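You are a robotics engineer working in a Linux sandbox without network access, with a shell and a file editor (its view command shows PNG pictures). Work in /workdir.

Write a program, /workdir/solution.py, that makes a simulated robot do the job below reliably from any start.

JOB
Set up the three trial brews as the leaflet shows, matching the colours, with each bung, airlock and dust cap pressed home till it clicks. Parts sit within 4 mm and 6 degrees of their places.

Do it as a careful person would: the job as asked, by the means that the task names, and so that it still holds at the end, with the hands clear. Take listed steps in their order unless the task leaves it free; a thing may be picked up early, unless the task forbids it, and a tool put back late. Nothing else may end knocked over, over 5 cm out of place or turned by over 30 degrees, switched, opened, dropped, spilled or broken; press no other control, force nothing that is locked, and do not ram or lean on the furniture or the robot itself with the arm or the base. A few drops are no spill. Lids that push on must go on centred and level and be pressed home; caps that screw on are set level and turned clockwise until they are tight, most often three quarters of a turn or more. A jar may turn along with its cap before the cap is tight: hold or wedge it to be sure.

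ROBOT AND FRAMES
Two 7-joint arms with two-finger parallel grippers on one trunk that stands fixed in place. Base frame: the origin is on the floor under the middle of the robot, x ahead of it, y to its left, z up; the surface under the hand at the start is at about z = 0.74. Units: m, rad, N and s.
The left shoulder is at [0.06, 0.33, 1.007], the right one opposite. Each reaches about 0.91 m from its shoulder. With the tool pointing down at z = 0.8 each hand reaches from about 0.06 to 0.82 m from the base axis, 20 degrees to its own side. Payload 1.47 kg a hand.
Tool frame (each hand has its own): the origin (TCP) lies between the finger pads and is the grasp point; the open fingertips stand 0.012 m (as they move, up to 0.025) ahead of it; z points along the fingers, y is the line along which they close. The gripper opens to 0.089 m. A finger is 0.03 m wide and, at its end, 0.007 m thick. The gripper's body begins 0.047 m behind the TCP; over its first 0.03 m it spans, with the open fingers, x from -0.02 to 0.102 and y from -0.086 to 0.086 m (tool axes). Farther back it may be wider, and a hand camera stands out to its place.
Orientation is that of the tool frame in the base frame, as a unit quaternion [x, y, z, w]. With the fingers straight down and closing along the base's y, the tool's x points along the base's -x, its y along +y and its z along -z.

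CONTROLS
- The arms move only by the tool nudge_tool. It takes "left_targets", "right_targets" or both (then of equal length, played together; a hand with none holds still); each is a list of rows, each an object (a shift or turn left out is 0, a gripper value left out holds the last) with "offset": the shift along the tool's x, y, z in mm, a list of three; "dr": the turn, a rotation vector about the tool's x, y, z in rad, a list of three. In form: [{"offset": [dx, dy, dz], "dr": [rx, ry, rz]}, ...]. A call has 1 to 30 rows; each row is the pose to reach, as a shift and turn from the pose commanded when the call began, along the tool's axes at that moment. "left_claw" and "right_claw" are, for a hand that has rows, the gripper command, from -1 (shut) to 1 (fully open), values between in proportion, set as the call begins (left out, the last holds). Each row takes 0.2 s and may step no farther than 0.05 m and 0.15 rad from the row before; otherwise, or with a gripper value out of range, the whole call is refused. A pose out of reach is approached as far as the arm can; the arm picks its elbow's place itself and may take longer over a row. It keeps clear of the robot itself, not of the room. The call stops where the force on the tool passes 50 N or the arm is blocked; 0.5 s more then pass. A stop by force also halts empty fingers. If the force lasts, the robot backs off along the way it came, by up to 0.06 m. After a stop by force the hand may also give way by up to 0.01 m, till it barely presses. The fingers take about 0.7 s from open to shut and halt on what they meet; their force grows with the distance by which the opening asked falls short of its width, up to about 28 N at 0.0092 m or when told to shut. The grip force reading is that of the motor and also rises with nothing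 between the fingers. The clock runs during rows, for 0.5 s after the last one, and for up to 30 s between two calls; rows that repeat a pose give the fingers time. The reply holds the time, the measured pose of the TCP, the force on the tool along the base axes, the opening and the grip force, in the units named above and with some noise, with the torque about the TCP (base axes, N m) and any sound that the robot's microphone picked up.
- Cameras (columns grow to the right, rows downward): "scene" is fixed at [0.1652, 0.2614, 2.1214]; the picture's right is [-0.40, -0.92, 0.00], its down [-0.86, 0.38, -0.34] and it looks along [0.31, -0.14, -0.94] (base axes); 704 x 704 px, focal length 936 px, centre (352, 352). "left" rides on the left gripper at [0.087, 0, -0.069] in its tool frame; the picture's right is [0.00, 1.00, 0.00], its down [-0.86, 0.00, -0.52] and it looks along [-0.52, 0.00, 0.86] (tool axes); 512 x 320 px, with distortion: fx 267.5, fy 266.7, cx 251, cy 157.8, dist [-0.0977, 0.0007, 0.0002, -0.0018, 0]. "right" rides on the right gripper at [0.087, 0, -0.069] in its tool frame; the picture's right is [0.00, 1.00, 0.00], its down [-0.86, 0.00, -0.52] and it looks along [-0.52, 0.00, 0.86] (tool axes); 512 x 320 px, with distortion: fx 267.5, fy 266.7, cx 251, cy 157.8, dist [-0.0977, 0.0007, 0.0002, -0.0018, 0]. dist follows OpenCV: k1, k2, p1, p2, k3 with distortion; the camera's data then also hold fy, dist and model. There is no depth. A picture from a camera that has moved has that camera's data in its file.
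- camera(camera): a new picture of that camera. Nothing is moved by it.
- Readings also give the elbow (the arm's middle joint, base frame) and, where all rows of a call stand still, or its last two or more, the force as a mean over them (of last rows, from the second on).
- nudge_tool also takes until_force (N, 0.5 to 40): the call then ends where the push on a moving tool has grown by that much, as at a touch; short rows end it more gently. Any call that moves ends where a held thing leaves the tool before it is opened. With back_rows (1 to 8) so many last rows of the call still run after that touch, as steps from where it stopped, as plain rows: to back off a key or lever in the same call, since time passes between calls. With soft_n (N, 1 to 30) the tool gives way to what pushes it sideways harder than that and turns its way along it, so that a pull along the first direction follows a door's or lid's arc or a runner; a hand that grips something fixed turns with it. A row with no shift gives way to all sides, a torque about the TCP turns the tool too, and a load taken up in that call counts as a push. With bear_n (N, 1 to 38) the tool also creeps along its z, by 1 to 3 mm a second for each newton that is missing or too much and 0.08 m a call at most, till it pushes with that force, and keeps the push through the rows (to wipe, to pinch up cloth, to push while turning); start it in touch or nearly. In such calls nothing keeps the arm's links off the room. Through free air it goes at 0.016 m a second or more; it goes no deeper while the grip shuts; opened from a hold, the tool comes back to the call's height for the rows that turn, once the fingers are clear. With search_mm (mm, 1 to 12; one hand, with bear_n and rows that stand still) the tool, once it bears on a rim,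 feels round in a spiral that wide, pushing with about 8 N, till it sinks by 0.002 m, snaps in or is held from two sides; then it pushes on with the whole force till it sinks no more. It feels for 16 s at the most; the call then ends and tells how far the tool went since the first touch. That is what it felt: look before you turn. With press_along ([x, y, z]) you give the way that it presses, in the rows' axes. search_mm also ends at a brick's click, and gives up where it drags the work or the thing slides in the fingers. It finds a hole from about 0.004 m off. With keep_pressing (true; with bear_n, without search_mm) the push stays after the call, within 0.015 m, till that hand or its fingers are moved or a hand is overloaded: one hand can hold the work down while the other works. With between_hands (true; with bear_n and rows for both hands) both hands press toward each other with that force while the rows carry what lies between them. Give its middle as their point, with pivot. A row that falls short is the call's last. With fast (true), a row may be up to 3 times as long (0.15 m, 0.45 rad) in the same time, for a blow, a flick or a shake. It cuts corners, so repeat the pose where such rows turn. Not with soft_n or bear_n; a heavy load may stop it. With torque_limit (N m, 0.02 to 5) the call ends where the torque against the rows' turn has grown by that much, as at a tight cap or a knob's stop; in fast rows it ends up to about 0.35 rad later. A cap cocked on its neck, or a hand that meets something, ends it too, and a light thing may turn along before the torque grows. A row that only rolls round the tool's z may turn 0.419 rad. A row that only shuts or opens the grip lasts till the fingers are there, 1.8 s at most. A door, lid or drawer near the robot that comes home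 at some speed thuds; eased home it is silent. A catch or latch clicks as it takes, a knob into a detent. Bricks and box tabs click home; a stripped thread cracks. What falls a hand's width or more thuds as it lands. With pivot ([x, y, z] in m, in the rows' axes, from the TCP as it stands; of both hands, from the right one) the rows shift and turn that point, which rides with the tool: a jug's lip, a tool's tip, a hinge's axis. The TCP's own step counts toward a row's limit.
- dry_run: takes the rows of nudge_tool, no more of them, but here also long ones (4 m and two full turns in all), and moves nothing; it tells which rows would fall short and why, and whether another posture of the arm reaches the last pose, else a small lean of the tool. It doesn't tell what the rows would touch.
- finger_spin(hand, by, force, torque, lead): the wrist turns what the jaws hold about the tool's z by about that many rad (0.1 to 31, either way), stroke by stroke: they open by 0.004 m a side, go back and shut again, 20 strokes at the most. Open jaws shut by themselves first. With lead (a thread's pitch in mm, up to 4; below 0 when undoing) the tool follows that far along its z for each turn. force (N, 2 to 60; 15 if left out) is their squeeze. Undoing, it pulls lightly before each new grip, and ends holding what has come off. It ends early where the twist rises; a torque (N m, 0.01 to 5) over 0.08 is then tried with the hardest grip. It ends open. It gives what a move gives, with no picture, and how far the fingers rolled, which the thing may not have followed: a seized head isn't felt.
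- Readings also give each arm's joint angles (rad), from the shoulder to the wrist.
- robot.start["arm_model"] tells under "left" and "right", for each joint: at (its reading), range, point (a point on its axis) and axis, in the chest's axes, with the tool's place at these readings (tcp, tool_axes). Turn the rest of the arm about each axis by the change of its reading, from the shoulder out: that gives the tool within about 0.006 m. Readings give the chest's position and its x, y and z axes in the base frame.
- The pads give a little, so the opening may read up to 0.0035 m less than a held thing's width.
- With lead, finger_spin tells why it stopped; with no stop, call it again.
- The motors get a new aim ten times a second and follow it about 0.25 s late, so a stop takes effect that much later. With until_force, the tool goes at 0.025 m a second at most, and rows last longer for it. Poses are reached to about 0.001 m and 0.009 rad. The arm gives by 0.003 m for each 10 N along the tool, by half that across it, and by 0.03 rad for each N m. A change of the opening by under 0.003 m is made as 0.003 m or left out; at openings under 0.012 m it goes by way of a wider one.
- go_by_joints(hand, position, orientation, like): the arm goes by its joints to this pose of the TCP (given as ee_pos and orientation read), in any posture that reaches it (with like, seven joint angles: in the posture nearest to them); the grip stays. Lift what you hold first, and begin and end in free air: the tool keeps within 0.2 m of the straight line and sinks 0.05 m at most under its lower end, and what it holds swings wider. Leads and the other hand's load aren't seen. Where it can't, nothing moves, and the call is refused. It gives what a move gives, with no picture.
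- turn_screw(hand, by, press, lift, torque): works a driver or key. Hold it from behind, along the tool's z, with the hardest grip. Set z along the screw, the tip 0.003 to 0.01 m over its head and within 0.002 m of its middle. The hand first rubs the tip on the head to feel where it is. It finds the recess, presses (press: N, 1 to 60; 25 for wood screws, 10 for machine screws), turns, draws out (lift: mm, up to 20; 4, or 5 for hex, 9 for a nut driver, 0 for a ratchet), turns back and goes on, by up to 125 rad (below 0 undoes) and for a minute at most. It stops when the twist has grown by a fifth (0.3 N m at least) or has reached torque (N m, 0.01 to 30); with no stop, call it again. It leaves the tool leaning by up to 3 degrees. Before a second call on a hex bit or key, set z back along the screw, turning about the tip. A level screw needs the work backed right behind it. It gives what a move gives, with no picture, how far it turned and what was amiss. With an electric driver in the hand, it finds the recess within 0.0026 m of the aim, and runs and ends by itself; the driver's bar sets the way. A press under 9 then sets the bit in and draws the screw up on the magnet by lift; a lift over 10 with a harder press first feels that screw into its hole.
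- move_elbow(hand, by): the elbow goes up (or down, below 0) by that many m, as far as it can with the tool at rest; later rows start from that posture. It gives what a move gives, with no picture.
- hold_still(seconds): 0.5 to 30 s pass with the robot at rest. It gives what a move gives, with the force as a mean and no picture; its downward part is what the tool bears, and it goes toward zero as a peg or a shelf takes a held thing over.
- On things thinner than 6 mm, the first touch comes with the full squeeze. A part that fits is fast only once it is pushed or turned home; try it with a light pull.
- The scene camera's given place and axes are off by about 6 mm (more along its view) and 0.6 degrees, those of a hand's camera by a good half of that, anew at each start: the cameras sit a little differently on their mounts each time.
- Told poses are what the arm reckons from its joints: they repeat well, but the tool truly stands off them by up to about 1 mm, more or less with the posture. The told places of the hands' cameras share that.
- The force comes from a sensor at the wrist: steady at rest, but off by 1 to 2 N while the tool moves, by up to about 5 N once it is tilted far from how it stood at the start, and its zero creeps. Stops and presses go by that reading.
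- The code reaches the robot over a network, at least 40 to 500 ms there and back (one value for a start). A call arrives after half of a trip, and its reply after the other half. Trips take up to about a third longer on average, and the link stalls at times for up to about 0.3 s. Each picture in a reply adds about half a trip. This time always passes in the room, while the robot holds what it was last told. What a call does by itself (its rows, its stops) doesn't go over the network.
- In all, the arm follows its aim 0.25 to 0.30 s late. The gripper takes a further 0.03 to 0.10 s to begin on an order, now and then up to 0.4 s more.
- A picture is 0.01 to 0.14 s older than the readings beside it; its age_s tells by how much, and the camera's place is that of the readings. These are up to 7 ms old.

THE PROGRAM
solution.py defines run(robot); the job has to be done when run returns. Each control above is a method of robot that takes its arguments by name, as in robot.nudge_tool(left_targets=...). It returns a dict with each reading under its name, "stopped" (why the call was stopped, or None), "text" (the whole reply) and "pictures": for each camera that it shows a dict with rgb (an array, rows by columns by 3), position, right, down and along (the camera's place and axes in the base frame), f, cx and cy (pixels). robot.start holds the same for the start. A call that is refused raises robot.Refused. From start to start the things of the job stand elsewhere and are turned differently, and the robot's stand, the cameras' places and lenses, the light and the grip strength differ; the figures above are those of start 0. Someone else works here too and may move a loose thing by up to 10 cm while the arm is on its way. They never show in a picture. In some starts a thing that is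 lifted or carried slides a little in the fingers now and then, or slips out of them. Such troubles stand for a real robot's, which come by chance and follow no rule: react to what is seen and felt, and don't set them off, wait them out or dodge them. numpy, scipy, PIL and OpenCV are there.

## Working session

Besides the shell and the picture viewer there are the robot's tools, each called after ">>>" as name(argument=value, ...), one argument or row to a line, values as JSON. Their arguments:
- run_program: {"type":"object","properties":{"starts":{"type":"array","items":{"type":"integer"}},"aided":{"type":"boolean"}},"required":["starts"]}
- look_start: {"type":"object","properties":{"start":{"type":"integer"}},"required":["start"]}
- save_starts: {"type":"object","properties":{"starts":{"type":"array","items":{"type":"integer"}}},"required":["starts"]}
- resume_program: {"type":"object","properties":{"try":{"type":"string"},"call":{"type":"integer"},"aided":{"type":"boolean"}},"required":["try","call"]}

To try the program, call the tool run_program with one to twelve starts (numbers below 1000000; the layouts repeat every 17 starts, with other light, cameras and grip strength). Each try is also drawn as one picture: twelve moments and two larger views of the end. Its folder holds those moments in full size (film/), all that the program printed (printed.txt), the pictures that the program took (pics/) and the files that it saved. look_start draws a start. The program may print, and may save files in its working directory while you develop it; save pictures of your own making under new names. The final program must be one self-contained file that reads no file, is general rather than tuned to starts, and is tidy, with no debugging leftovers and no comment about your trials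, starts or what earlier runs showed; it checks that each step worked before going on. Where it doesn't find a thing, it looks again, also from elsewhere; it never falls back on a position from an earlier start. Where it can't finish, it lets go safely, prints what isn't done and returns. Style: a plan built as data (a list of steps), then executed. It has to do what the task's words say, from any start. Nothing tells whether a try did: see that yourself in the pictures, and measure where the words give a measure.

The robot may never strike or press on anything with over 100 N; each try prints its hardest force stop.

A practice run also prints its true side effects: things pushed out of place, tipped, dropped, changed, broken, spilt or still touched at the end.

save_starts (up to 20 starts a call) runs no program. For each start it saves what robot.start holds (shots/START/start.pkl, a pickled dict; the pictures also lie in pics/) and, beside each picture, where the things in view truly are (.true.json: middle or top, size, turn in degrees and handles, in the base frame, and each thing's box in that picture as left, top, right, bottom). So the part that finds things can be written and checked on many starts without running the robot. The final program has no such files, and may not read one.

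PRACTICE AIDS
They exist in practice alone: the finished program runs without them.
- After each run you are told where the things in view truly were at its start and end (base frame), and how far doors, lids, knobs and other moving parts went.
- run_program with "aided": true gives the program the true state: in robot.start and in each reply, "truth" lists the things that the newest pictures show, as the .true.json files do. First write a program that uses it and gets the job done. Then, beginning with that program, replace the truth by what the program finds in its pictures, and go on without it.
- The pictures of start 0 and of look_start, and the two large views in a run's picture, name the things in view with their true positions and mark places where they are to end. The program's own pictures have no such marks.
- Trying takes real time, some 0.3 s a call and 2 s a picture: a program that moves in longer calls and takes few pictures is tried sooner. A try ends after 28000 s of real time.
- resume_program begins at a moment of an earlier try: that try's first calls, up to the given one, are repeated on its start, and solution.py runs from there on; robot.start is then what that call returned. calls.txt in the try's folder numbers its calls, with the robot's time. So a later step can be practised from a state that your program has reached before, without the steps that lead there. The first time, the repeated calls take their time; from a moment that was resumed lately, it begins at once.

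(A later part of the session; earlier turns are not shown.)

```bash
cd /workdir && cat src/d_view.py src/e_fit.py
```

```text
# ----------------------------------------------------------------------------------------------
# Hand cameras
# ----------------------------------------------------------------------------------------------
RAY_NOISE = 0.0011                                                  # rad, of a feature in a picture


class Camera:
    """The lens of a hand camera, and how far it truly sits from its told place."""

    def __init__(self, picture, tool):
        self.focal = np.array([picture["f"], picture.get("fy", picture["f"])])
        self.middle = np.array([picture["cx"], picture["cy"]])
        self.dist = np.array(picture.get("dist", np.zeros(5)), float)
        self.shape = picture["rgb"].shape[:2]
        self.on_tool = np.linalg.inv(tool) @ self.told(picture)
        self.error = np.zeros(6)
        self.table_colour = np.array([125.0, 133.0, 100.0])
        self.sights = self.sight(np.indices(self.shape)[::-1].reshape(2, -1).T).reshape(*self.shape, 3)

    @staticmethod
    def told(picture):
        axes = np.array([picture["right"], picture["down"], picture["along"]]).T
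        return pose(Rotation.from_matrix(axes).as_matrix(), picture["position"])

    def correction(self):
        return pose(turn(self.error[3:]), self.error[:3])

    def sight(self, pixels):
        """The directions of pixels, in the camera's frame."""
        matrix = np.array([[self.focal[0], 0, self.middle[0]], [0, self.focal[1], self.middle[1]], [0, 0, 1]])
        flat = cv2.undistortPointsIter(np.array(pixels, float).reshape(-1, 1, 2), matrix, self.dist, None, None,
                                       (cv2.TERM_CRITERIA_COUNT, 20, 0))[:, 0]
        return unit(np.c_[flat, np.ones(len(flat))])

    def pixels(self, points):
        """The pixels of points in the camera's frame; far off the picture where they are out of view."""
        depth = np.maximum(points[..., 2], 1e-6)
        x, y = points[..., 0] / depth, points[..., 1] / depth
        r2 = np.minimum(x * x + y * y, 2.2)
        k1, k2, p1, p2, k3 = self.dist
        radial = 1 + r2 * (k1 + r2 * (k2 + r2 * k3))
        x, y = np.clip(x, -3, 3), np.clip(y, -3, 3)
        bent = np.stack([x * radial + 2 * p1 * x * y + p2 * (r2 + 2 * x * x),
                         y * radial + p1 * (r2 + 2 * y * y) + 2 * p2 * x * y], -1)
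        return bent * self.focal + self.middle


def sample(image, pixels):
    """Interpolated values of a picture; zero outside it."""
    flat = pixels.reshape(-1, 2).astype(np.float32)
    rows = np.vstack([flat, np.zeros((-len(flat) % 1024, 2), np.float32)]).reshape(-1, 1024, 2)
    if not len(flat):
        return np.zeros(pixels.shape[:-1] + image.shape[2:], np.float32)
    values = cv2.remap(image, rows, None, cv2.INTER_LINEAR).reshape(-1, *image.shape[2:])
    return values[:len(flat)].reshape(pixels.shape[:-1] + image.shape[2:])


def fingertip(gap):
    """How far the fingertips stand ahead of the TCP at an opening."""
    return np.sqrt(0.055 ** 2 - (gap / 2 - 0.009) ** 2) - 0.0299


def finger_boxes(gap):
    """Both fingers as boxes (low corner, high corner) in the tool frame: ends, shanks and links."""
    tip, face = fingertip(gap), gap / 2
    one = [((-0.016, face, tip - 0.007), (0.016, face + 0.007, tip)),
           ((-0.015, face, tip - 0.042), (0.015, face + 0.013, tip - 0.008)),
           ((-0.015, face, tip - 0.060), (0.015, face + 0.026, tip - 0.042)),
           ((-0.009, face + 0.015, tip - 0.085), (0.009, face + 0.043, tip - 0.056))]
    return one + [((a[0], -b[1], a[2]), (b[0], -a[1], b[2])) for a, b in one]


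class View:
    """One picture of a hand camera."""

    def __init__(self, camera, picture, tool, gap):
        self.camera, self.gap, self.raw = camera, gap, picture["rgb"]
        self.told = Camera.told(picture)
        self.on_tool = np.linalg.inv(tool) @ self.told
        self.settle()

    def settle(self):
        """Takes up the camera's correction, and marks what the fingers leave open to view."""
        self.frame, self.tool = self.told @ self.camera.correction(), self.told @ np.linalg.inv(self.camera.on_tool)
        self.eye = self.frame[:3, 3]
        hidden = np.zeros(self.camera.shape, np.uint8)
        for low, high in finger_boxes(self.gap):
            if high[2] > -0.04:
                corners = grid(*zip(np.maximum(low, [-1, -1, -0.05]), high))
                outline = cv2.convexHull(self.project(apply(self.tool, corners)).round().astype(np.int32))
                cv2.fillConvexPoly(hidden, outline, 1)
        self.open = 1 - cv2.dilate(hidden, np.ones((7, 7), np.uint8)).astype(np.float32)

    def paint(self):
        """Makes maps of the colours that matter and of the edges, with the light's cast and brightness taken out."""
        rgb = cv2.GaussianBlur(self.raw.astype(np.float32), (0, 0), 0.6)
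        rgb *= np.array([0.9, 1.0, 0.72], np.float32) / self.camera.table_colour.astype(np.float32)
        light = rgb.sum(2)
        r, g, b = np.moveaxis((rgb + 0.02) / (light[..., None] + 0.06), 2, 0)
        lit = ramp(light, 0.3, 0.55)
        maps = {"red": ramp(r - 2 * g + b, 0.07, 0.21) * lit,
                "yellow": ramp(g - b, 0.16, 0.27) * ramp(r - g, -0.04, 0.04) * lit,
                "blue": ramp(b - r, -0.06, 0.16) * ramp(light, 0.2, 0.4),
                "glass": ramp(g - r, 0.045, 0.085) * ramp(b - g, 0.0, -0.03),
                "green": ramp(r - 2 * g + b, -0.09, -0.12) * ramp(r - g, 0.01, -0.01) * lit,
                "white": ramp(r - 2 * g + b, -0.115, -0.085) * ramp(np.abs(r - g - 0.01), 0.05, 0.035)
                * ramp(light, 1.2, 1.8)}
        brown = ramp(r - g, 0.04, 0.09) * ramp(g - b, 0.02, 0.05) * (1 - maps["red"]) * (1 - maps["yellow"])
        maps["wood"] = brown * ramp(light, 1.5, 2.0) * ramp(g - b, 0.08, 0.11)
        maps["dark wood"] = brown - maps["wood"]
        plum = np.maximum(ramp(g - b - 0.55 * (r - g), 0.025, 0.0), 0.6 * ramp(g - b, 0.12, 0.09) * ramp(light, 1.4, 1.1))
        maps["red bottle"] = ramp(r - g, 0.17, 0.29) * ramp(light, 0.7, 1.0) * ramp(g - b, 0.01, 0.04)
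        maps["yellow bottle"] = maps["yellow"]
        maps["blue bottle"] = np.maximum(maps["blue"], plum * ramp(r - g, 0.0, 0.04) * ramp(light, 1.7, 1.3) * lit)
        maps.update({f"{colour} brew": np.maximum(maps[colour], maps[f"{colour} bottle"]) for colour in COLOURS})
        self.maps = {name: (255 * values).astype(np.uint8) for name, values in maps.items()}
        down, right = np.gradient(np.log(cv2.GaussianBlur(rgb, (0, 0), 0.5) + 0.15), axis=(0, 1))
        tensor = np.stack([(right * right).sum(2), (right * down).sum(2), (down * down).sum(2)], -1)
        strength = np.sqrt(tensor[..., 0] + tensor[..., 2])[..., None] + 1e-6
        self.edges = (10000 * tensor / (strength * (strength + 0.08))).astype(np.int16)     # xx, xy, yy

    def map(self, name):
        return self.maps[name] / np.float32(255)

    def project(self, points):
        return self.camera.pixels((points - self.eye) @ self.frame[:3, :3])

    def rays(self, pixels):
        return self.camera.sight(pixels) @ self.frame[:3, :3].T


def matched_rays(views):
    """Features seen in two views, as (first view, second view, directions in each)."""
    sift, matcher, found = cv2.SIFT_create(900, contrastThreshold=0.012), cv2.BFMatcher(), []
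    for view in views:
        grey = cv2.cvtColor(view.raw, cv2.COLOR_RGB2GRAY)
        grey = cv2.convertScaleAbs(cv2.GaussianBlur(grey, (0, 0), 0.5), alpha=120 / max(np.median(grey), 20))
        clear = cv2.erode(view.open.astype(np.uint8), np.ones((21, 21), np.uint8))
        keys, described = sift.detectAndCompute(grey, clear)
        pixels = np.array([key.pt for key in keys]).reshape(-1, 2) - 0.25
        found.append((pixels, described))
    pairs = []
    for i, j in itertools.combinations(range(len(views)), 2):
        if min(len(found[i][0]), len(found[j][0])) < 2 or norm(views[i].eye - views[j].eye) < 0.03:
            continue
        good = [(a.queryIdx, a.trainIdx) for a, b in matcher.knnMatch(found[i][1], found[j][1], k=2)
                if a.distance < 0.78 * b.distance]
        if not good:
            continue
        one, two = (views[k].camera.sight(found[k][0][index]) for k, index in zip((i, j), np.array(good).T))
        points, miss = meeting(views[i].frame, one, views[j].frame, two)
        near = (np.abs(miss) < 0.04) & (points[:, 2] > 0.6) & (points[:, 2] < 1.05) & (norm(points[:, :2]) < 1.3)
        if near.sum() >= 4:
            pairs.append((i, j, one[near], two[near]))
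    return pairs


def meeting(frame_one, one, frame_two, two):
    """Where pairs of rays meet, and by what angle they miss each other."""
    one, two = one @ frame_one[:3, :3].T, two @ frame_two[:3, :3].T
    base = frame_two[:3, 3] - frame_one[:3, 3]
    across = np.cross(one, two)
    reach = np.sum(np.cross(base, two) * across, 1) / np.maximum(np.sum(across * across, 1), 1e-9)
    miss = across @ base / np.sqrt(norm(np.cross(base, one)) ** 2 + norm(np.cross(base, two)) ** 2)
    return frame_one[:3, 3] + one * reach[:, None], miss


def calibrate(views):
    """Finds how the cameras truly sit on their mounts, and how they show the table's colour."""
    pairs, cameras = matched_rays(views), list({id(view.camera): view.camera for view in views}.values())
    owner = [cameras.index(view.camera) for view in views]
    doubt = np.r_[np.tile([0.004] * 3 + [0.006] * 3, len(cameras)), np.tile([0.0004] * 3 + [0.0008] * 3, len(views))]
    spread = np.kron(np.c_[np.eye(len(cameras))[owner], np.eye(len(views))], np.eye(6))
    errors, probes = np.zeros(len(doubt)), np.vstack([np.zeros(6), 1e-6 * np.eye(6)])
    for scale in (20, 8, 4, 2, 1.5, 1.5):
        frames = [view.told @ pose(turn(error[3:] + probes[:, 3:]), error[:3] + probes[:, :3])
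                  for view, error in zip(views, (spread @ errors).reshape(-1, 6))]
        normal, pull = np.zeros((len(spread), len(spread))), np.zeros(len(spread))
        for i, j, one, two in pairs:
            _, miss = meeting(frames[i][0], one, frames[j][0], two)
            slopes = np.array([meeting(frame, one, frames[j][0], two)[1] for frame in frames[i][1:]]
                              + [meeting(frames[i][0], one, frame, two)[1] for frame in frames[j][1:]])
            slopes, miss = (slopes - miss) / 1e-6 / RAY_NOISE, miss / RAY_NOISE
            weight = 1 / (1 + (miss / scale) ** 2) ** 2
            own = np.r_[6 * i:6 * i + 6, 6 * j:6 * j + 6]
            normal[np.ix_(own, own)] += (slopes * weight) @ slopes.T
            pull[own] += slopes @ (weight * miss)
        errors -= np.linalg.solve(spread.T @ normal @ spread + np.diag(doubt ** -2.0),
                                  spread.T @ pull + errors / doubt ** 2)
    for camera, error in zip(cameras, errors.reshape(-1, 6)):
        camera.error = error
        own = [view for view in views if view.camera is camera]
        mounts = np.array([view.on_tool for view in own])
        camera.on_tool = pose(Rotation.from_matrix(mounts[:, :3, :3]).mean().as_matrix(), mounts[:, :3, 3].mean(0))
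        pixels = np.concatenate([view.raw[view.open > 0][::7] for view in own]).astype(float)
        red, green, blue = pixels.T
        camera.table_colour = np.median(pixels[(green > 0.95 * red) & (green > 1.15 * blue) & (green > 60)], 0)
    for view in views:
        view.settle()
        view.paint()


# ----------------------------------------------------------------------------------------------
# Fitting round parts to pictures. A freedom has a row for each way that a part may be off:
# a likely shift of its middle and of its axis.
# ----------------------------------------------------------------------------------------------
LOOSE = np.diag([0.02, 0.02, 0.02, 0.5, 0.5, 0.5])
UNTURNED, SLIDING = LOOSE[:3], LOOSE[:2]


def displaced(part, freedom, amounts):
    change = amounts @ freedom
    return part.middle + change[..., :3], unit(part.axis + change[..., 3:])


def outline_distance(eyes, rays, feet, axes, cylinders):
    """How far rays pass outside the outline of a round part (below 0: inside), for each of many poses."""
    feet, axes = np.atleast_2d(feet), np.atleast_2d(axes)
    moments = np.cross(eyes, rays)
    cosine = axes @ rays.T
    sine = np.sqrt(np.maximum(1 - cosine ** 2, 1e-8))
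    across = np.abs(axes @ moments.T - np.cross(axes, feet) @ rays.T) / sine
    foot_on_rays = np.cross(rays, moments)
    along = (axes @ foot_on_rays.T - np.sum(axes * feet, 1)[:, None] + cosine * (feet @ rays.T)) / sine
    nearest = np.inf
    for low, high, radius in cylinders:
        beyond = np.abs(along - (low + high) / 2 * sine) - (high - low) / 2 * sine
        thin = np.maximum(radius * np.abs(cosine), 1e-4)
        u, v = np.maximum(beyond, 1e-7) / thin, across / radius
        size = np.sqrt(u * u + v * v)
        rim = size * (size - 1) / np.sqrt((u / thin) ** 2 + (v / radius) ** 2)
        end = np.where(beyond > 0, rim, beyond - thin * np.sqrt(np.maximum(1 - v * v, 0)))
        nearest = np.minimum(nearest, np.maximum(end, across - radius))
    return nearest


def window(view, point, radius):
    """The rows and columns of a view round a point."""
    middle = view.project(point)
    half = 1.25 * radius * view.camera.focal[0] / max((point - view.eye) @ view.frame[:3, 2], 0.04)
    low = np.clip(middle - half, 0, view.camera.shape[::-1]).astype(int)
    high = np.clip(middle + half + 1, 0, view.camera.shape[::-1]).astype(int)
    return slice(low[1], high[1]), slice(low[0], high[0])


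def drawn(view, part, cylinders):
    """A window round a part, and the distance of its pixels from the outline of some of its cylinders."""
    where = window(view, part.middle, part.kind.size + 0.008)
    rays = view.camera.sights[where] @ view.frame[:3, :3].T
    distance = outline_distance(view.eye, rays.reshape(-1, 3), part.foot, part.axis, cylinders)
    return where, distance.reshape(rays.shape[:2])


def likeness(views, part):
    """From 0 to 1: how well a part's colour fills its outline and stops there. Some views may be blocked."""
    scores = []
    for view in views:
        where, distance = drawn(view, part, part.kind.painted)
        seen, colour, inside = view.open[where], view.maps[part.shade][where] / 255, distance < 0
        if np.sum(seen * inside) > 0.4 * inside.sum():
            around = np.sum(seen * colour * ~inside * (distance < 0.005))
            scores.append(np.sum(seen * inside * colour) / (np.sum(seen * inside) + around))
    return np.mean(sorted(scores)[len(scores) // 4:]) if scores else 0.0


def outline_edges(view, part, search):
    """Rays through the colour's edges that lie within some distance of the part's outline."""
    where, distance = drawn(view, part, part.kind.painted)
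    if min(distance.shape) < 3:
        return np.zeros((0, 3))
    slope = np.stack(np.gradient(distance)[::-1], -1)
    steep = np.maximum(norm(slope), 1e-9)
    on = (np.abs(distance) < 0.5 * steep) & (steep < 2 * np.median(steep))
    if not on.any():
        return np.zeros((0, 3))
    normals = unit(slope[on])
    pixels = np.argwhere(on)[:, ::-1] + (where[1].start, where[0].start) - normals * (distance / steep)[on, None]
    span = np.clip(search * view.camera.focal[0] / norm(part.middle - view.eye), 2.0, 16.0)
    steps = np.arange(-round(span) - 3, round(span) + 3.1, 0.5)
    lines = pixels[:, None] + steps[:, None] * normals[:, None]
    colour = sample(view.map(part.shade), lines)
    fall = -ndimage.gaussian_filter1d(colour, 2.0, axis=1, order=1, mode="nearest")
    fall *= ndimage.minimum_filter1d(sample(view.open, lines), 7, axis=1) > 0.9
    rows, peak = np.arange(len(lines)), (fall * np.exp(-0.5 * (steps / span) ** 2))[:, 5:-5].argmax(1) + 5
    found = (colour[rows, peak - 5] - colour[rows, peak + 5] > 0.4) & (fall[rows, peak] > 0.04)
    change = norm(ndimage.gaussian_filter1d(sample(np.sqrt(view.raw, dtype=np.float32), lines), 1.2, axis=1, order=1, mode="nearest"))
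    near = peak[:, None] + np.arange(-4, 5)
    weight = (change[rows[:, None], near] * np.sqrt(np.maximum(fall[rows[:, None], near], 0))) ** 3 + 1e-18
    offset = np.sum(weight * steps[near], 1) / weight.sum(1)
    edges = (pixels + offset[:, None] * normals)[found]
    return view.rays(edges) if len(edges) else np.zeros((0, 3))


def fit_outline(views, part, freedom=LOOSE, search=0.005):
    """Moves a part onto the edges of its colour."""
    amounts, probes = np.zeros(len(freedom)), 1e-3 * np.eye(len(freedom) + 1, len(freedom), -1)
    for reach in (search, search * 0.6, 0.002, 0.001):
        now = Part(part.kind, part.colour, *displaced(part, freedom, amounts))
        edges = [outline_edges(view, now, reach) for view in views]
        if sum(map(len, edges)) < 12:
            break
        rays = np.concatenate(edges)
        eyes = np.concatenate([np.tile(view.eye, (len(found), 1)) for view, found in zip(views, edges)])
        noise = 0.0001 + 0.002 * norm(eyes - now.middle)
        steepest = 2 * (norm(freedom[:, :3]) + part.kind.size * norm(freedom[:, 3:])) / noise[:, None]
        for _ in range(4):
            middles, axes = displaced(part, freedom, amounts + probes)
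            miss = outline_distance(eyes, rays, middles - axes * part.kind.height / 2, axes, part.kind.painted) / noise
            slopes = np.clip((miss[1:] - miss[0]).T / 1e-3, -steepest, steepest)
            weight = 0.1 / (1 + (miss[0] / np.maximum(1.2, 0.5 * reach / noise)) ** 2) ** 2
            amounts = amounts - np.linalg.solve(slopes.T @ (weight[:, None] * slopes) + np.eye(len(freedom)),
                                                slopes.T @ (weight * miss[0]) + amounts)
    return Part(part.kind, part.colour, *displaced(part, freedom, amounts))


def edges_of(view, part):
    """Points on the rims and sides of a part that a view shows, with their pixels and their normals in the picture."""
    eye = apply(np.linalg.inv(part.frame), view.eye)
    spacing, points, ways = 0.012 * norm(view.eye - part.middle), [], []
    for height, radius in part.kind.rims:
        angles = circle(int(7 * radius / spacing) + 4)
        points.append(heading(angles) * radius + UP * height)
        ways.append(heading(angles + np.pi / 2))
    for (low, high, radius), side in itertools.product(part.kind.walls, (-1, 1)):
        angle = np.arctan2(eye[1], eye[0]) + side * np.arccos(min(radius / norm(eye[:2]), 1))
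        heights = np.linspace(low, high, int((high - low) * norm(unit(eye)[:2]) / spacing) + 2)[1:-1]
        points.append(heading(angle) * radius + UP * heights[:, None])
        ways.append(np.tile(UP, (len(heights), 1)))
    points, ways = np.concatenate(points), np.concatenate(ways)
    sights = points[:, None] + unit(eye - points)[:, None] * np.arange(0.002, 0.07, 0.002)[:, None]
    shown = distance_to(part.kind.painted, sights[..., 2], norm(sights[..., :2])).min(1) > -0.0004
    points, ways = apply(part.frame, points[shown]), ways[shown] @ part.frame[:3, :3].T
    pixels = view.project(points)
    normals = unit(view.project(points + 1e-4 * ways) - pixels)[:, ::-1] * (1, -1)
    seen = sample(view.open, pixels) > 0.9
    return points[seen], pixels[seen], normals[seen]


def edge_profiles(views, part, freedom, steps):
    """How edge-like the pictures are at some steps across a part's edges, and how far these move with each freedom."""
    profiles, slopes = [], []
    for view in views:
        points, pixels, normals = edges_of(view, part)
        moves = freedom[:, None, :3] + np.cross(np.cross(part.axis, freedom[:, 3:])[:, None], points - part.middle)
        slopes.append(np.sum((view.project(points + 0.01 * moves) - pixels) * normals, -1) / 0.01)
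        lines, (x, y) = pixels[:, None] + steps[:, None] * normals[:, None], normals.T
        across = np.einsum("nsk,kn->ns", sample(view.edges, lines), np.array([x * x, 2 * x * y, y * y]) / 10000)
        profiles.append(across * sample(view.open, lines))
    return np.concatenate(profiles).astype(np.float32), np.concatenate(slopes, 1).astype(np.float32)


def edge_support(views, part):
    """From 0 to 1: how much better a part's edges lie on edges of any colour than lines a little beside them."""
    profiles, _ = edge_profiles(views, part, SLIDING, np.array([0.0, -5, -3, 3, 5]))
    return np.sum(profiles[:, 0] - profiles[:, 1:].mean(1)) / max(len(profiles), 30)


def fit_edges(views, part, freedom, stickiness=0.006):
    """Moves a part onto edges of any colour; it stays where it is unless that fits clearly worse."""
    random, amounts = np.random.default_rng(0), np.zeros(len(freedom))
    for spreads in ((1.0, 0.3, 0.15), (0.2, 0.1, 0.05), (0.04, 0.02, 0.01, 0.005)):
        now = Part(part.kind, part.colour, *displaced(part, freedom, amounts))
        spacing = 0.5 if spreads[0] == 1 else 0.2
        profiles, slopes = edge_profiles(views, now, freedom, spacing * np.arange(-60, 61))
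        profiles[:, (0, -1)] = 0
        best, starts = np.zeros((1, len(freedom))), 121 * np.arange(len(profiles))
        for spread in spreads:
            count = 40 * 3 ** min(len(freedom), 4) if spread == 1 else 300
            tried = np.vstack([best, best[np.arange(count) % len(best)] + spread * random.normal(size=(count, len(freedom)))
                               * np.linspace(0.3, 1.3, count)[:, None]])
            places = np.clip(np.float32(tried / spacing) @ slopes + np.float32(60.5), 0, 120).astype(np.int32)
            support = profiles.ravel()[places + starts].sum(1) / max(len(profiles), 30)
            best = tried[np.argsort(stickiness * np.log1p(norm((amounts + tried) / 0.2) ** 2) - support)[:10]]
        amounts = amounts + best[0]
    return Part(part.kind, part.colour, *displaced(part, freedom, amounts))


def fit_in_hand(view, held):
    """A part in the jaws as a view shows it, in the tool frame. Unless it has clearly slid, it is only trimmed."""
    part, jaws = held.moved(view.tool), view.tool[:3, 1]
    if part.kind == BUNG:
        squash = np.eye(3) + (min(view.gap / 0.0305, 1) - 1) * np.outer(jaws, jaws)
        view = copy.copy(view)
        view.eye = part.middle + np.linalg.solve(squash, view.eye - part.middle)
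        view.frame = pose(squash @ view.frame[:3, :3], view.eye)
    sight, lever = unit(part.middle - view.eye), part.middle - apply(view.tool, 0.012 * UP)
    ways = np.array([np.r_[np.cross(jaws, sight), 0, 0, 0], np.r_[jaws, 0, 0, 0],
                     np.r_[np.cross(jaws, lever), np.cross(jaws, part.axis)], np.r_[sight, 0, 0, 0]])
    trimmed = fit_edges([view], part, ways[:3] * np.array([[0.0015], [0.0005], [0.02]]))
    slid = fit_edges([view], part, ways * np.array([[0.006], [0.0005], [0.15], [0.005]]), 0.003)
    best = slid if edge_support([view], slid) > edge_support([view], trimmed) + 0.08 else trimmed
    return best.moved(np.linalg.inv(view.tool))
```

```bash
cd /workdir && cat src/f_find.py src/g_parts.py
```

```text
# ----------------------------------------------------------------------------------------------
# Finding things on the table
# ----------------------------------------------------------------------------------------------
CELL = 0.005
FLOOR_PLAN = np.stack(np.meshgrid(np.arange(0.15, 1.2, CELL), np.arange(-0.95, 0.85, CELL), [0.0], indexing="ij"), -1)[:, :, 0]
LEAFLET_SHEET = pose(turn((0, -np.radians(60), 0)), (0.081, 0, 0.132))     # from the middle of its foot


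def seen_at(views, name, points):
    """For each view and point: the value of a map there, and whether the point is in sight."""
    pixels = [view.project(points) for view in views]
    return (np.array([sample(view.map(name), at) for view, at in zip(views, pixels)]),
            np.array([sample(view.open, at) for view, at in zip(views, pixels)]) > 0.9)


def showing(views, point, most=6):
    """The nearest views that have a point in sight."""
    found = [view for view in views if sample(view.open, view.project(point)[None])[0] > 0.9]
    return sorted(found, key=lambda view: norm(view.eye - point))[:most]


def votes(views, name, points, least=1):
    """How well the views agree that a map's colour is at some points; at least so many have to see them."""
    values, seen = seen_at(views, name, points)
    return np.sum(values * seen, 0) / np.maximum(seen.sum(0), least)


def peaks(values, width, count, least):
    """The indices of the highest local peaks."""
    found = np.argwhere((values == ndimage.maximum_filter(values, width)) & (values > least))
    return [tuple(index) for index in sorted(found, key=lambda index: -values[tuple(index)])[:count]]


def border(length, width):
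    """Points along the edge of a rectangle."""
    steps = np.linspace(-0.5, 0.5, 16)
    return np.vstack([grid(steps, (-0.5, 0.5), [0]), grid((-0.5, 0.5), steps, [0])]) * (length, width, 0)


def find_sheet(views, name, size, face, spots):
    """The (x, y, yaw) of a rectangle of some colour, near the best of some spots, and how clearly it shows."""
    def contrast(tried, band):
        inside, outside = (votes(views, name, apply(level(tried) @ face, border(*(np.array(size) + 2 * by))), 2)
                           for by in (-band, band))
        return inside.mean(1) - outside.mean(1)

    spot, step = spots[contrast(spots, 0.02).argmax()], 0.016
    while step > 0.0004:
        near = spot + step * grid((0, -1, 1), (0, -1, 1), (0, -7, 7))
        best = contrast(near, max(step, 0.003)).argmax()
        spot, step = near[best], step if best else step / 2
    return spot, contrast(spot[None], 0.008)[0]


def find_flat(views, name, sizes, height, within, count):
    """Flat rectangles of some colour, the clearest first, each as (spot, size, clearness)."""
    shown = ndimage.gaussian_filter(votes(views, name, FLOOR_PLAN + height * UP, 2) * within, 0.05 / CELL)
    found = []
    for index in peaks(shown, int(0.15 / CELL), count, 0.15):
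        spots = FLOOR_PLAN[index] + grid((-0.02, 0, 0.02), (-0.02, 0, 0.02), circle(24)[:12])
        tried = [(*find_sheet(views, name, size, pose(position=height * UP), spots), size) for size in sizes]
        found.append(max(tried, key=lambda sheet: sheet[1]))
    return [(spot, size, score) for spot, score, size in sorted(found, key=lambda sheet: -sheet[1])]


def find_table(views):
    """The cells of the floor plan that the table covers."""
    green = ndimage.binary_opening(votes(views, "green", FLOOR_PLAN + TABLE * UP, 2) > 0.7, np.ones((7, 7)))
    labels, _ = ndimage.label(green)
    if not labels.any():
        raise Trouble("the table is not in sight")
    cells = FLOOR_PLAN[labels == np.bincount(labels[green]).argmax()]
    low, high = np.percentile(cells, [0.3, 99.7], axis=0)
    return np.all((FLOOR_PLAN >= low) & (FLOOR_PLAN <= high), -1)


def find_leaflet(views):
    spots = grid(np.arange(0.55, 1.05, 0.02), np.arange(-0.6, 0.5, 0.03), [0])
    spot, score = find_sheet(views, "white", (0.305, 0.42), shifted(LEAFLET_SHEET, TABLE * UP), spots)
    sheet = level(spot, TABLE) @ LEAFLET_SHEET
    return [Box.between((-0.156, -0.212, -0.2), (0.156, 0.212, 0), sheet)] if score > 0.15 else []


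def find_boards(views, table):
    """The boards, and the rack: its dark side shows along one edge of one of them."""
    boards, racks = [], []
    for spot, size, score in find_flat(views, "wood", ((0.22, 0.22), (0.22, 0.2), (0.2, 0.22)), BOARD_TOP, table, 2):
        if score < 0.3:
            continue
        boards.append(Box.between((-size[0] / 2, -size[1] / 2, 0), (size[0] / 2, size[1] / 2, 0.01), level(spot, TABLE)))
        for frame in level(spot + circle(4)[:, None] * UP, TABLE) if size[0] == size[1] else ():
            side, top = (votes(views, "wood", apply(frame, grid(np.linspace(-0.09, 0.09, 19), [y], [z]))).mean()
                         for y, z in ((0.055, 0.016), (0.075, 0.032)))
            racks.append((top - side, Box.between((-0.1, 0.055, 0), (0.1, 0.095, 0.032), frame)))
    return boards + [rack for _, rack in sorted(racks, key=lambda rack: -rack[0])[:1]]


def find_cloth(views, table, known):
    """Boxes round whatever else covers much of the table, such as a cloth."""
    cells = FLOOR_PLAN + 0.76 * UP
    green, seen = seen_at(views, "green", cells)
    covered = table & (np.sum(green * seen, 0) < 0.2 * seen.sum(0)) & (clearance(known, cells[:, :, None]) > 0.03)
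    labels, _ = ndimage.label(covered)
    found = []
    for label in np.unique(labels[ndimage.binary_erosion(covered, np.ones((17, 17)))]):
        middle, size, angle = cv2.minAreaRect(np.float32(cells[labels == label][:, :2]))
        if max(size) < 0.4:
            found.append(Box(level((*middle, np.radians(angle)), TABLE), np.r_[np.array(size) / 2, 0.06]))
    return found


def masked(view, parts):
    """A copy of a view without what some parts cover."""
    view = copy.copy(view)
    view.open = view.open.copy()
    for part in parts:
        where, distance = drawn(view, part, part.kind.solid)
        view.open[where] *= distance > 0.002
    return view


def unblocked(view, part, others):
    """A copy of a view without those of some other parts that stand before a part."""
    return masked(view, [other for other in others
                         if norm((other.middle - view.eye)[:2]) < norm((part.middle - view.eye)[:2])])


def align_holder(views, holder, filled):
    """The holder moved onto its dots and onto the bottles in its filled wells; None unless two of these are seen."""
    bottles = [holder.content(IN_WELL, colour) for colour in filled]
    normal, pull, count = np.diag([1e-4, 1e-4, 1e-5]), np.zeros(3), 0
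    for expected in [holder.dot(colour) for colour in COLOURS] + bottles:
        near = [unblocked(view, expected, bottles) for view in showing(views, expected.middle)]
        near = [view for view in near if likeness([view], expected) > 0.15]
        mark = fit_outline(near, expected, SLIDING)
        if likeness(near, mark) > 0.55:
            arm, weight = expected.middle - holder.frame[:3, 3], 1 if mark.kind == DOT else 0.02
            slopes = np.array([[1, 0, -arm[1]], [0, 1, arm[0]]])
            normal, pull = normal + weight * slopes.T @ slopes, pull + weight * slopes.T @ (mark.middle - expected.middle)[:2]
            count += 1
    change = level(np.linalg.solve(normal, pull))
    frame = pose(change[:3, :3] @ holder.frame[:3, :3], holder.frame[:3, 3] + change[:3, 3])
    return Holder(frame, holder.colours) if count >= 2 else None


def find_holder(views, table, known, filled):
    """The holder, with the colours of its wells as its dots show them. One that is known is sought round its last place."""
    def scores(spots):
        frames = level(spots, HOLDER_TOP)
        inside, outside = (votes(views, "dark wood", apply(frames, border(0.28 + by, 0.1 + by)[::2]), 2).mean(1)
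                           for by in (-0.02, 0.02))
        dots, labels = (apply(frames, WELLS + offset)[:, :, None] + radius * heading(circle(4))
                        for offset, radius in ((DOT_OFFSET, 0.005), (0.035 * UP, 0.02)))
        shown = {colour: votes(views, colour, dots, 2).mean(2) for colour in COLOURS}
        for colour in filled:
            shown[colour] += votes(views, f"{colour} brew", labels, 2).mean(2)
        return np.array([inside - outside + sum(shown[colour][:, i] for i, colour in enumerate(order)) for order in orders])

    if known:
        shifts, orders = np.arange(-0.14, 0.15, 0.02), [known.colours]
        spots = np.r_[known.frame[:2, 3], np.arctan2(*known.frame[1::-1, 0])] + grid(shifts, shifts, np.arange(-0.9, 1, 0.15))
        spots = spots[np.argsort(-scores(spots)[0])[:6]]
    else:
        orders = list(itertools.permutations(COLOURS))
        spots = [spot + flip * UP for spot, _, _ in find_flat(views, "dark wood", ((0.28, 0.1),), HOLDER_TOP, table, 3)
                 for flip in (0, np.pi)]
    if not len(spots):
        return None
    shifts = np.arange(-0.016, 0.017, 0.004)
    spots = np.concatenate([spot + grid(shifts, shifts, np.arange(-0.08, 0.09, 0.04)) for spot in spots])
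    order, best = divmod(scores(spots).argmax(), len(spots))
    return align_holder(views, Holder(level(spots[best], HOLDER_TOP), orders[order]), filled)
# ----------------------------------------------------------------------------------------------
# Finding the parts
# ----------------------------------------------------------------------------------------------
FLOOR = (TABLE + BOARD_TOP) / 2
CREDIBLE, ABSENT = 0.7, 0.42                                        # credibilities at which a part is there, and is not


def sightings(views, shade, cells, taken, count):
    """Points above some cells of the floor plan at which the views agree on a colour."""
    big = shade.endswith("bottle")
    points = cells[:, :, None] + np.array((0.77, 0.785, 0.8, 0.815) if big else (0.752, 0.762, 0.775, 0.79, 0.805))[:, None] * UP
    agreed = votes(views, shade, points, min(len(views), 3) - 0.5) ** 2
    agreed *= clearance(taken, points[..., None, :], enough=0.01) > 0.005
    agreed = ndimage.gaussian_filter(agreed, np.array((1, 1, 0)) * (0.015 if big else 0.005) / CELL)
    found = []
    for index in peaks(agreed, (5, 5, 5), 3 * count, 0.08):
        around = tuple(slice(max(i - 2, 0), i + 3) for i in index)
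        point = np.average(points[around].reshape(-1, 3), 0, agreed[around].ravel() ** 4)
        if len(found) < count and all(norm(point - other) > (0.05 if big else 0.018) for other in found):
            found.append(point)
    return found


@lru_cache
def resting(kind):
    """The ways a part can rest on a floor: its axes, its middles and points in its coloured bulk."""
    axes = [UP, -UP]
    for lean in np.radians((12, 25, 45, 60, 70, 80, 90, 112, 135)):
        axes += list(heading(circle(max(6, round(24 * np.sin(lean))))) * np.sin(lean) + UP * np.cos(lean))
    parts = [Part(kind, "", np.zeros(3), axis) for axis in axes if axis[2] > -0.01 or kind != CAP]
    parts = [replace(part, middle=-part.lowest * UP) for part in parts]
    cloud = np.random.default_rng(0).uniform((-1, -1, 0), 1, (2000, 3)) * (kind.radius, kind.radius, kind.height)
    cloud = cloud[distance_to(kind.painted, cloud[:, 2], norm(cloud[:, :2])) < 0][:60]
    return (np.array([part.axis for part in parts]), np.array([part.middle for part in parts]),
            np.array([apply(part.frame, cloud) for part in parts]))


def guesses(views, kind, colour, point, fixtures, floor=FLOOR, count=4):
    """The likeliest poses of a part that rests on a floor and whose colour shows at a point."""
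    shade, (axes, middles, bulk) = Part(kind, colour, point, UP).shade, resting(kind)
    base, step = np.r_[point[:2], floor], kind.radius / 6
    reach = round(0.7 * kind.size / step)
    shifts = grid(np.arange(-reach, reach + 1), np.arange(-reach, reach + 1), [0])
    cells = np.round(bulk / step).astype(int)
    low, high = cells.min((0, 1)) - shifts[-1], cells.max((0, 1)) + shifts[-1]
    agreed = votes(views, shade, base + step * grid(*map(np.arange, low, high + 1)), 2) ** 2
    size = high - low + 1
    strides = np.array([size[1] * size[2], size[2], 1])
    filled = np.array([agreed[(shifts @ strides)[:, None] + own].mean(1) for own in (cells - low) @ strides])
    weights = np.exp(40 * (filled - filled.max(1, keepdims=True)))
    middles = base + middles + step * weights @ shifts / weights.sum(1, keepdims=True)
    scores = np.zeros(len(axes))
    for view in views:
        where = window(view, point, 1.5 * kind.size)
        stride = max(1, round((where[1].stop - where[1].start) / 36))
        where = tuple(slice(span.start, span.stop, stride) for span in where)
        seen = view.open[where] > 0
        rays = view.camera.sights[where][seen] @ view.frame[:3, :3].T
        inside = ramp(outline_distance(view.eye, rays, middles - axes * kind.height / 2, axes, kind.painted), 0.002, -0.002)
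        scores += inside @ (view.maps[shade][where][seen] / 255 - 0.3) * (stride * norm(point - view.eye)) ** 2
    chosen, free = [], clearance(fixtures, bulk + (middles - resting(kind)[1])[:, None], enough=0.01) > -0.008
    for index in np.argsort(-scores):
        if len(chosen) < count and free[index] and all(axes[index] @ axes[other] < 0.8 for other in chosen):
            chosen.append(index)
    return [Part(kind, colour, middles[i], axes[i]) for i in chosen]


def neck_shown(views, bottle):
    """How clearly the glass of a bottle's neck shows where it should be."""
    points = apply(bottle.frame, grid((-0.007, 0.007), (-0.007, 0.007), (0.112, 0.12, 0.128)))
    return votes(views, "glass", points).mean()


def credibility(views, part):
    """How well the pictures bear out a part's pose."""
    return likeness(views, part) + 2 * edge_support(views, part) + (0.2 * neck_shown(views, part) if part.kind == BOTTLE else 0)


def settled(views, part):
    """A part fitted to the pictures from a rough pose; straight, if that fits nearly as well."""
    if part.kind == BOTTLE:
        part = fit_edges(views, part, 0.4 * LOOSE)
    else:
        part = fit_edges(views, fit_outline(views, part), np.diag([0.002] * 3 + [0.05 + 0.25 * (part.kind == CAP)] * 3))
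    if min(part.lean, np.pi - part.lean) < np.radians(12):
        straight = fit_edges(views, replace(part, axis=UP * np.sign(part.axis[2])), 0.1 * UNTURNED)
        if credibility(views, straight) > credibility(views, part) - 0.05:
            sag = min((TABLE - straight.lowest, BOARD_TOP - straight.lowest), key=abs)
            return replace(straight, middle=straight.middle + sag * (abs(sag) < 0.004) * UP)
    return part


def overlap(one, other):
    middles, _ = one.balls()
    return other.distance(middles).min() < 0


def alike(one, other, within=0.008):
    return norm(one.middle - other.middle) < within and one.axis @ other.axis > 0.85


def candidates(views, kind, colour, points, fixtures):
    """Fits of a part at some points, each with its score. The last of the fixtures is the holder."""
    tried, found = [], []
    for point, floor in itertools.product(points, (FLOOR, HOLDER_TOP)):
        near = showing(views, point)
        if len(near) < 2 or floor > FLOOR and fixtures[-1].distance(np.r_[point[:2], floor]) > 0.001:
            continue
        rough = [(likeness(near, guess), guess) for guess in guesses(near, kind, colour, point, fixtures, floor)]
        for score, guess in rough:
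            if score > max(0.2, 0.6 * max(score for score, _ in rough)) and not any(alike(guess, other) for other in tried):
                part = settled(near, guess)
                tried += [guess, part]
                sunk = 0.003 - clearance(fixtures, part.balls()[0][None], enough=0.01)[0]
                found.append((credibility(near, part) - 30 * max(abs(part.lowest - floor) - 0.008, sunk, 0), part))
    return sorted(found, key=lambda fit: -fit[0])[:8]


def find_parts(views, kinds, colour, points, fixtures):
    """The parts of one colour that best explain some points."""
    options = [[fit for fit in candidates(views, kind, colour, points, fixtures) if fit[0] > CREDIBLE] + [(0.0, None)]
               for kind in kinds]

    def worth(choice):
        parts = [part for _, part in choice if part]
        apart = not any(overlap(one, other) for one, other in itertools.permutations(parts, 2))
        return sum((score - 0.5) ** 2 for score, part in choice if part) if apart else -1
    return [part for _, part in max(itertools.product(*options), key=worth) if part]
```

```bash
cd /workdir && cat src/h_arm.py src/i_scene.py
```

```text
# ----------------------------------------------------------------------------------------------
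# Moving an arm
# ----------------------------------------------------------------------------------------------
WIDE_OPEN = 0.089
TRAVEL_MARGIN = 0.04
GRIPPER_BOXES = (((-0.021, -0.05, -0.075), (0.021, 0.05, -0.043)), ((-0.038, -0.05, -0.15), (0.038, 0.05, -0.075)),
                 ((-0.058, -0.017, -0.114), (-0.03, 0.017, -0.078)))
GRIPPER_BALLS = ((0.093, 0, -0.079, 0.026), (0.07, 0, -0.096, 0.016), (0.05, 0, -0.11, 0.016), (0, -0.05, -0.165, 0.02),
                 (0, 0, -0.17, 0.048), (0, 0, -0.21, 0.048), (0, 0, -0.25, 0.048), (0, 0, -0.28, 0.05))


@lru_cache
def hand_balls(millimetres):
    """Balls (x, y, z, radius) that cover the hand at an opening, in the tool frame."""
    boxes = finger_boxes(millimetres / 1000) + list(GRIPPER_BOXES)
    covers = [(0.009, 0.0), (0.014, 0.001), (0.02, 0.003), (0.03, 0.004)] * 2 + [(0.03, 0.008)] * 3
    return np.vstack([grid(*(np.linspace(a, b, 2 + int((b - a) / spacing)) for a, b in zip(*box)), [radius])
                      for box, (spacing, radius) in zip(boxes, covers)] + [GRIPPER_BALLS])


def hand_room(things, tools, gap, enough, tips_only=False):
    """How far the hand stays from some things at each of many poses."""
    balls = hand_balls(round(1000 * gap))
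    balls = balls[balls[:, 3] == 0] if tips_only else balls
    return np.concatenate([clearance(things, apply(tools[i:i + 200], balls[:, :3]), balls[:, 3], enough)
                           for i in range(0, len(tools), 200)] + [[]])


class Arm:
    """One arm with its gripper and camera."""

    def __init__(self, robot, readings, hand):
        self.robot, self.readings, self.hand = robot, readings, hand
        chest = pose(np.array(readings["chest axes"]).T, readings["chest position"])
        self.kinematics = Kinematics(readings["arm_model"][hand], chest)
        self.picture = readings["pictures"][hand]
        self.camera = Camera(self.picture, self.tool)
        self.parked = self.kinematics.solve(pose(leaning(0.0, 0.0), self.kinematics.shoulder + (0.22, 0, 0.12))[None])[0][0]
        self.held = None            # the part in the jaws, in the tool frame
        self.clicks = 0

    @property
    def tool(self):
        return pose(Rotation.from_quat(self.read("orientation")).as_matrix(), self.read("ee_pos"))

    @property
    def posture(self):
        return np.array(self.read("joint angles"))

    @property
    def gap(self):
        return min(max(self.read("finger_gap"), 0.0), WIDE_OPEN)

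    @property
    def force(self):
        return np.array(self.read("force"))

    def read(self, name):
        return self.readings[f"{self.hand}_{name}"]

    def call(self, control, **arguments):
        """Runs a control and takes up its readings. Returns why it was stopped, if it was."""
        try:
            reply = getattr(self.robot, control)(**arguments)
        except self.robot.Refused as refusal:
            raise NoWay(f"a move was refused ({refusal})") from refusal
        self.readings.update(reply)
        self.clicks += (reply.get("heard") or "").count("snap")
        stopped = reply.get("stopped") or ""
        if self.held and ("left the tool" in stopped or self.gap < 0.004):
            lost, self.held = self.held, None
            raise Trouble(f"the {lost} slipped out of the fingers")
        return "" if "left the tool" in stopped else stopped

    def nudge(self, rows, **options):
        return self.call("nudge_tool", **{f"{self.hand}_targets": rows}, **options)

    def jaws(self, gap):
        self.nudge([{"offset": [0, 0, 0]}], **{f"{self.hand}_claw": float(np.clip(2 * gap / WIDE_OPEN - 1, -1, 1))})

    def line(self, goal, step=0.02, **options):
        """Goes straight towards a pose. Returns why it was stopped, if it was."""
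        change = np.linalg.inv(self.tool) @ goal
        shift, swing = change[:3, 3], turn_of(change[:3, :3])
        count = int(np.clip(np.ceil(max(norm(shift) / step, norm(swing) / 0.1)), 1, 30))
        return self.nudge([{"offset": (1000 * share * shift).tolist(), "dr": (share * swing).tolist()}
                           for share in np.arange(1, count + 1) / count], **options)

    def move(self, goal, within=0.001, step=0.02):
        """Goes straight to a pose through free air."""
        for _ in range(3):
            stopped = self.line(goal, step)
            if stopped:
                raise Trouble(f"the hand was stopped ({stopped})")
            if norm(self.tool[:3, 3] - goal[:3, 3]) < within:
                return

    def rise(self, by):
        self.move(shifted(self.tool, by), within=0.01, step=0.03)

    def view(self):
        """The latest picture."""
        return View(self.camera, self.picture, self.tool, self.gap)

    def look(self):
        self.call("hold_still", seconds=0.5)
        self.call("camera", camera=self.hand)
        self.picture = self.readings["pictures"][self.hand]
        view = self.view()
        view.paint()
        return view

    def links(self, postures):
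        """Tool poses, and balls that cover the arm from the elbow to the wrist."""
        tools, points, axes = self.kinematics.forward(postures)
        elbow, wrist = points[:, 3], points[:, 5]
        middles = [elbow + share * (wrist - elbow) for share in (0, 0.25, 0.5, 0.75)]
        middles += [wrist + side * 0.05 * axes[:, 5] for side in (-1, 1)]
        return tools, np.stack(middles, 1), np.array([0.085, 0.08, 0.07, 0.07, 0.068, 0.068])

    def body(self, posture):
        """The whole arm as something to keep clear of."""
        tools, middles, radii = self.links(posture)
        upper = np.linspace(self.kinematics.shoulder, middles[0, 0], 4)
        hand = apply(tools[0], np.array([[0, 0, -0.02], [0.03, 0, -0.1], [0, 0, -0.19], [0, 0, -0.27]]))
        return Balls(np.vstack([middles[0], upper, hand]), np.r_[radii, [0.09] * 4, 0.09, 0.1, 0.07, 0.07])

    def room(self, postures, things):
        """Tool poses, and how far the arm, the hand and what it holds stay from some things."""
        tools, middles, radii = self.links(postures)
        rooms = [clearance(things, middles, radii), hand_room(things, tools, self.gap, 0.06)]
        if self.held:
            middles, radii = self.held.balls()
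            rooms.append(clearance(things, apply(tools, middles), radii))
        return tools, np.min(rooms, 0)

    def waypoints(self, start, goal):
        """Postures through which a way between two postures may lead."""
        ends, random = self.kinematics.forward([start, goal])[0], np.random.default_rng(round(self.readings["clock"]))
        tools, seeds = [], []
        for share, rise, back in itertools.product((0, 0.25, 0.5, 0.75, 1), (0.05, 0.13, 0.24), (0, 0.25)):
            tool = blend(*ends, share)
            towards = (self.kinematics.shoulder - tool[:3, 3]) * (1, 1, 0)
            tools.append(shifted(tool, rise * UP + back * (towards + random.normal(0, 0.05, 3))))
            seeds.append(start + share * (goal - start))
        postures, reached = self.kinematics.follow(np.array(tools), seeds)
        return np.vstack([postures[reached], self.parked])

    def route(self, goal, things):
        """Postures that lead to a goal clear of some things, with an open bottle kept about upright."""
        nodes = np.vstack([self.posture, goal, self.waypoints(self.posture, goal)])
        ends, rooms = self.room(nodes[:2], things)

        def leans(tools):
            return angle_between(tools[:, :3, :3] @ self.held.axis, UP) if self.held and self.held.kind.liquid else np.zeros(1)

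        def passable(start, end):
            tools, room = self.room(np.linspace(start, end, 4 + int(np.abs(end - start).max() / 0.05)), things)
            away = norm(tools[:, None, :3, 3] - ends[:, :3, 3])
            needed = np.minimum((np.minimum(rooms - 0.002, 0.7 * rooms) + 0.25 * away).min(1), TRAVEL_MARGIN)
            return np.all(room >= needed) and leans(tools).max() <= leans(ends).max() + 0.4

        lengths, checked = cdist(nodes, nodes) + 0.3, set()
        for _ in range(150):
            distances, onward = dijkstra(lengths, indices=1, return_predecessors=True)
            if np.isinf(distances[0]):
                break
            path = [0]
            while path[-1] != 1:
                path.append(onward[path[-1]])
            for i, j in zip(path, path[1:]):
                if (i, j) not in checked and not passable(nodes[i], nodes[j]):
                    lengths[i, j] = lengths[j, i] = np.inf
                    break
                checked.add((i, j))
            else:
                return nodes[path[1:]]
        raise NoWay("there is no clear way for the arm")

    def swing(self, start, goal):
        """Goes by the joints to a posture; in shorter legs where the tool would sag, stray or turn far, or where it is refused."""
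        tools = self.kinematics.forward(np.linspace(start, goal, 21))[0]
        places, turning = tools[:, :3, 3], np.abs(goal - start).max()
        strays = norm(places - np.linspace(places[0], places[-1], len(places))).max() > 0.12
        if not strays and turning < 2.2 and places[:, 2].min() > places[(0, -1), 2].min() - 0.03:
            with contextlib.suppress(NoWay):
                stopped = self.call("go_by_joints", hand=self.hand, position=places[-1].tolist(), like=goal.tolist(),
                                    orientation=Rotation.from_matrix(tools[-1, :3, :3]).as_quat().tolist())
                if stopped:
                    raise Trouble(f"the arm was stopped ({stopped})")
                return
        if turning < 0.2:
            return self.move(tools[-1], within=0.01)
        self.swing(start, (start + goal) / 2)
        self.swing((start + goal) / 2, goal)

    def travel(self, goal, things):
        if norm((self.kinematics.forward(goal)[0][0] - self.tool).ravel()) > 0.015:
            for posture in self.route(goal, things):
                self.swing(self.posture, posture)
# ----------------------------------------------------------------------------------------------
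# What is known of the table
# ----------------------------------------------------------------------------------------------
class Scene:
    def __init__(self, arms):
        self.bases = [Balls(arm.kinematics.shoulder - np.arange(0, 0.3, 0.05)[:, None] * UP, np.full(6, 0.085))
                      for arm in arms]
        self.floor = [Box.between((0.15, -1, 0), (1.5, 1, 0.92))]  # until the table has been seen
        self.fixtures = [Box.between((0.85, -1, 0), (1.5, 1, 1.01))]
        self.leaflet, self.cloth, self.table, self.holder = [], [], None, None
        self.loose = {}             # by kind and colour
        self.placed = {colour: [] for colour in COLOURS}
        self.doubted = True         # whether the whole table has to be looked at again

    @property
    def filled(self):
        return [colour for colour in COLOURS if self.placed[colour]]

    def brew(self, colour):
        """What stands in a well so far, as one part."""
        return self.holder.content(BREW_WITH[self.placed[colour][-1]], colour)

    def seat(self, kind, colour):
        """A part as it is to end."""
        return Part.standing(kind, colour, self.holder.well(colour) + (BREW_WITH[kind].height - kind.height - BOTTLE.sinks) * UP)

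    def parts(self, without=None):
        """The loose parts and the brews, but for the one that a given part is or belongs to."""
        parts = list(self.loose.values()) + [self.brew(colour) for colour in self.filled]
        return [part for part in parts if not without or part.colour != without.colour or part.distance(without.middle) > 0]

    def furniture(self):
        return self.bases + self.fixtures + self.leaflet + self.cloth + ([self.holder.box()] if self.holder else [])

    def missing(self):
        return [(kind, colour) for kind in KINDS for colour in COLOURS
                if (kind, colour) not in self.loose and kind not in self.placed[colour]]

    def take_in(self, views):
        """Finds everything anew in views of the whole table."""
        if self.table is None:
            table = find_table(views)
            (_, right, _), (back, left, _) = FLOOR_PLAN[table].min(0), FLOOR_PLAN[table].max(0)
            boards = find_boards(views, table)
            self.floor = [Box.between((-0.1, -1.5, 0), (1.5, 1.5, TABLE))] + boards[:2]
            self.fixtures = boards[2:] + [Box.between((back + 0.01, -2, 0), (2, 2, 2.5)),
                                          Box.between((-1, left + 0.03, 0), (2, 2, 2.5)),
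                                          Box.between((-1, -2, 0), (2, right - 0.03, 2.5))]
            self.table = table
        self.leaflet = find_leaflet(views) or self.leaflet
        holder = find_holder(views, self.table, self.holder, self.filled)
        self.holder, self.doubted = holder or self.holder, not holder
        if not holder:
            raise Trouble("the holder is not in sight")
        self.loose, known = {}, self.floor[1:] + self.leaflet + [holder.box()]
        self.cloth = find_cloth([masked(view, self.parts()) for view in views], self.table, known) or self.cloth
        self.search(views)

    def search(self, views):
        """Looks in some views for the parts whose place isn't known."""
        cells = FLOOR_PLAN[np.ix_(self.table.any(1), self.table.any(0))]
        solid = self.leaflet + [self.holder.box()]
        for group, colour in itertools.product((KINDS[:1], KINDS[1:]), COLOURS):
            kinds = [kind for kind in group if (kind, colour) in self.missing()]
            if kinds:
                taken = self.floor[1:] + self.furniture() + [part for part in self.parts()
                                                             if part.colour == colour or part.kind.liquid]
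                points = sightings(views, colour + " bottle" * kinds[0].liquid, cells, taken, 3 * len(kinds) + 1)
                for part in find_parts(views, kinds, colour, points, solid):
                    self.loose[part.kind, colour] = part

    def of(self, views, part):
        """The views that show a part, without what stands before it."""
        others = [other for other in self.parts(without=part) if norm(other.middle - part.middle) < 0.25]
        return [unblocked(view, part, others) for view in views if showing([view], part.middle) or showing([view], part.top)]

    def review(self, views, wanted):
        """Fits a part and its neighbours to new views, and looks for those that are no longer there."""
        count = len(self.loose)
        for key, part in list(self.loose.items()):
            near = self.of(views, part) if norm(part.middle - wanted.middle) < 0.16 else []
            if len(near) > (0 if part is wanted else 2):
                starts = [part] + (guesses(near, part.kind, part.colour, part.middle, [])[:2] if part is wanted else [])
                fits = [settled(near, start) for start in starts]
                fit = max(fits, key=lambda fit: credibility(near, fit))
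                if credibility(near, fit) > CREDIBLE:
                    self.loose[key] = fit
                elif credibility(near, fit) < ABSENT:
                    del self.loose[key]
        if self.loose.get((wanted.kind, wanted.colour)) is wanted:
            del self.loose[wanted.kind, wanted.colour]
        if len(self.loose) < count:
            self.search(views)

    def fit_brew(self, views, brew):
        """A brew as the views show it; None if they don't."""
        near = self.of(views, brew)
        rocking = np.c_[np.eye(3)[:2] * brew.kind.height / 2, np.eye(3)[:2]]
        brew = fit_edges(near, brew, np.vstack([0.1 * SLIDING, 0.02 * UNTURNED[2:], 0.02 * rocking])) if near else None
        return brew if near and credibility(near, brew) > CREDIBLE else None

    def follow(self, views, kind, colour):
        """Finds the holder again in close views, and gives what stands below the seat of a part."""
        for anew in (False, True):
            holder = (find_holder(views, self.table, self.holder, self.filled) if anew
                      else align_holder(views, self.holder, self.filled))
            self.holder = holder or self.holder
            brew = None if kind == BOTTLE else self.fit_brew(views, self.holder.content(BELOW[kind], colour))
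            if brew or kind == BOTTLE and holder:
                return brew
        raise Trouble(f"the place of the {colour} {kind.name} is not seen")

    def free_spots(self, count):
        """Places on the table with plenty of room round them."""
        spots = FLOOR_PLAN[ndimage.binary_erosion(self.table, iterations=round(0.1 / CELL))][::7] + TABLE * UP
        scores = (clearance(self.furniture() + self.parts(), spots[:, None] + 0.015 * UP, enough=0.13)
                  + 2 * clearance(self.floor[1:], spots[:, None], enough=0.06)
                  - 0.15 * np.hypot(spots[:, 0] - 0.45, np.abs(spots[:, 1]) - 0.25))
        chosen = []
        for _ in range(count):
            chosen.append(spots[scores.argmax()])
            scores[norm(spots - chosen[-1]) < 0.2] = -np.inf
        return chosen
```

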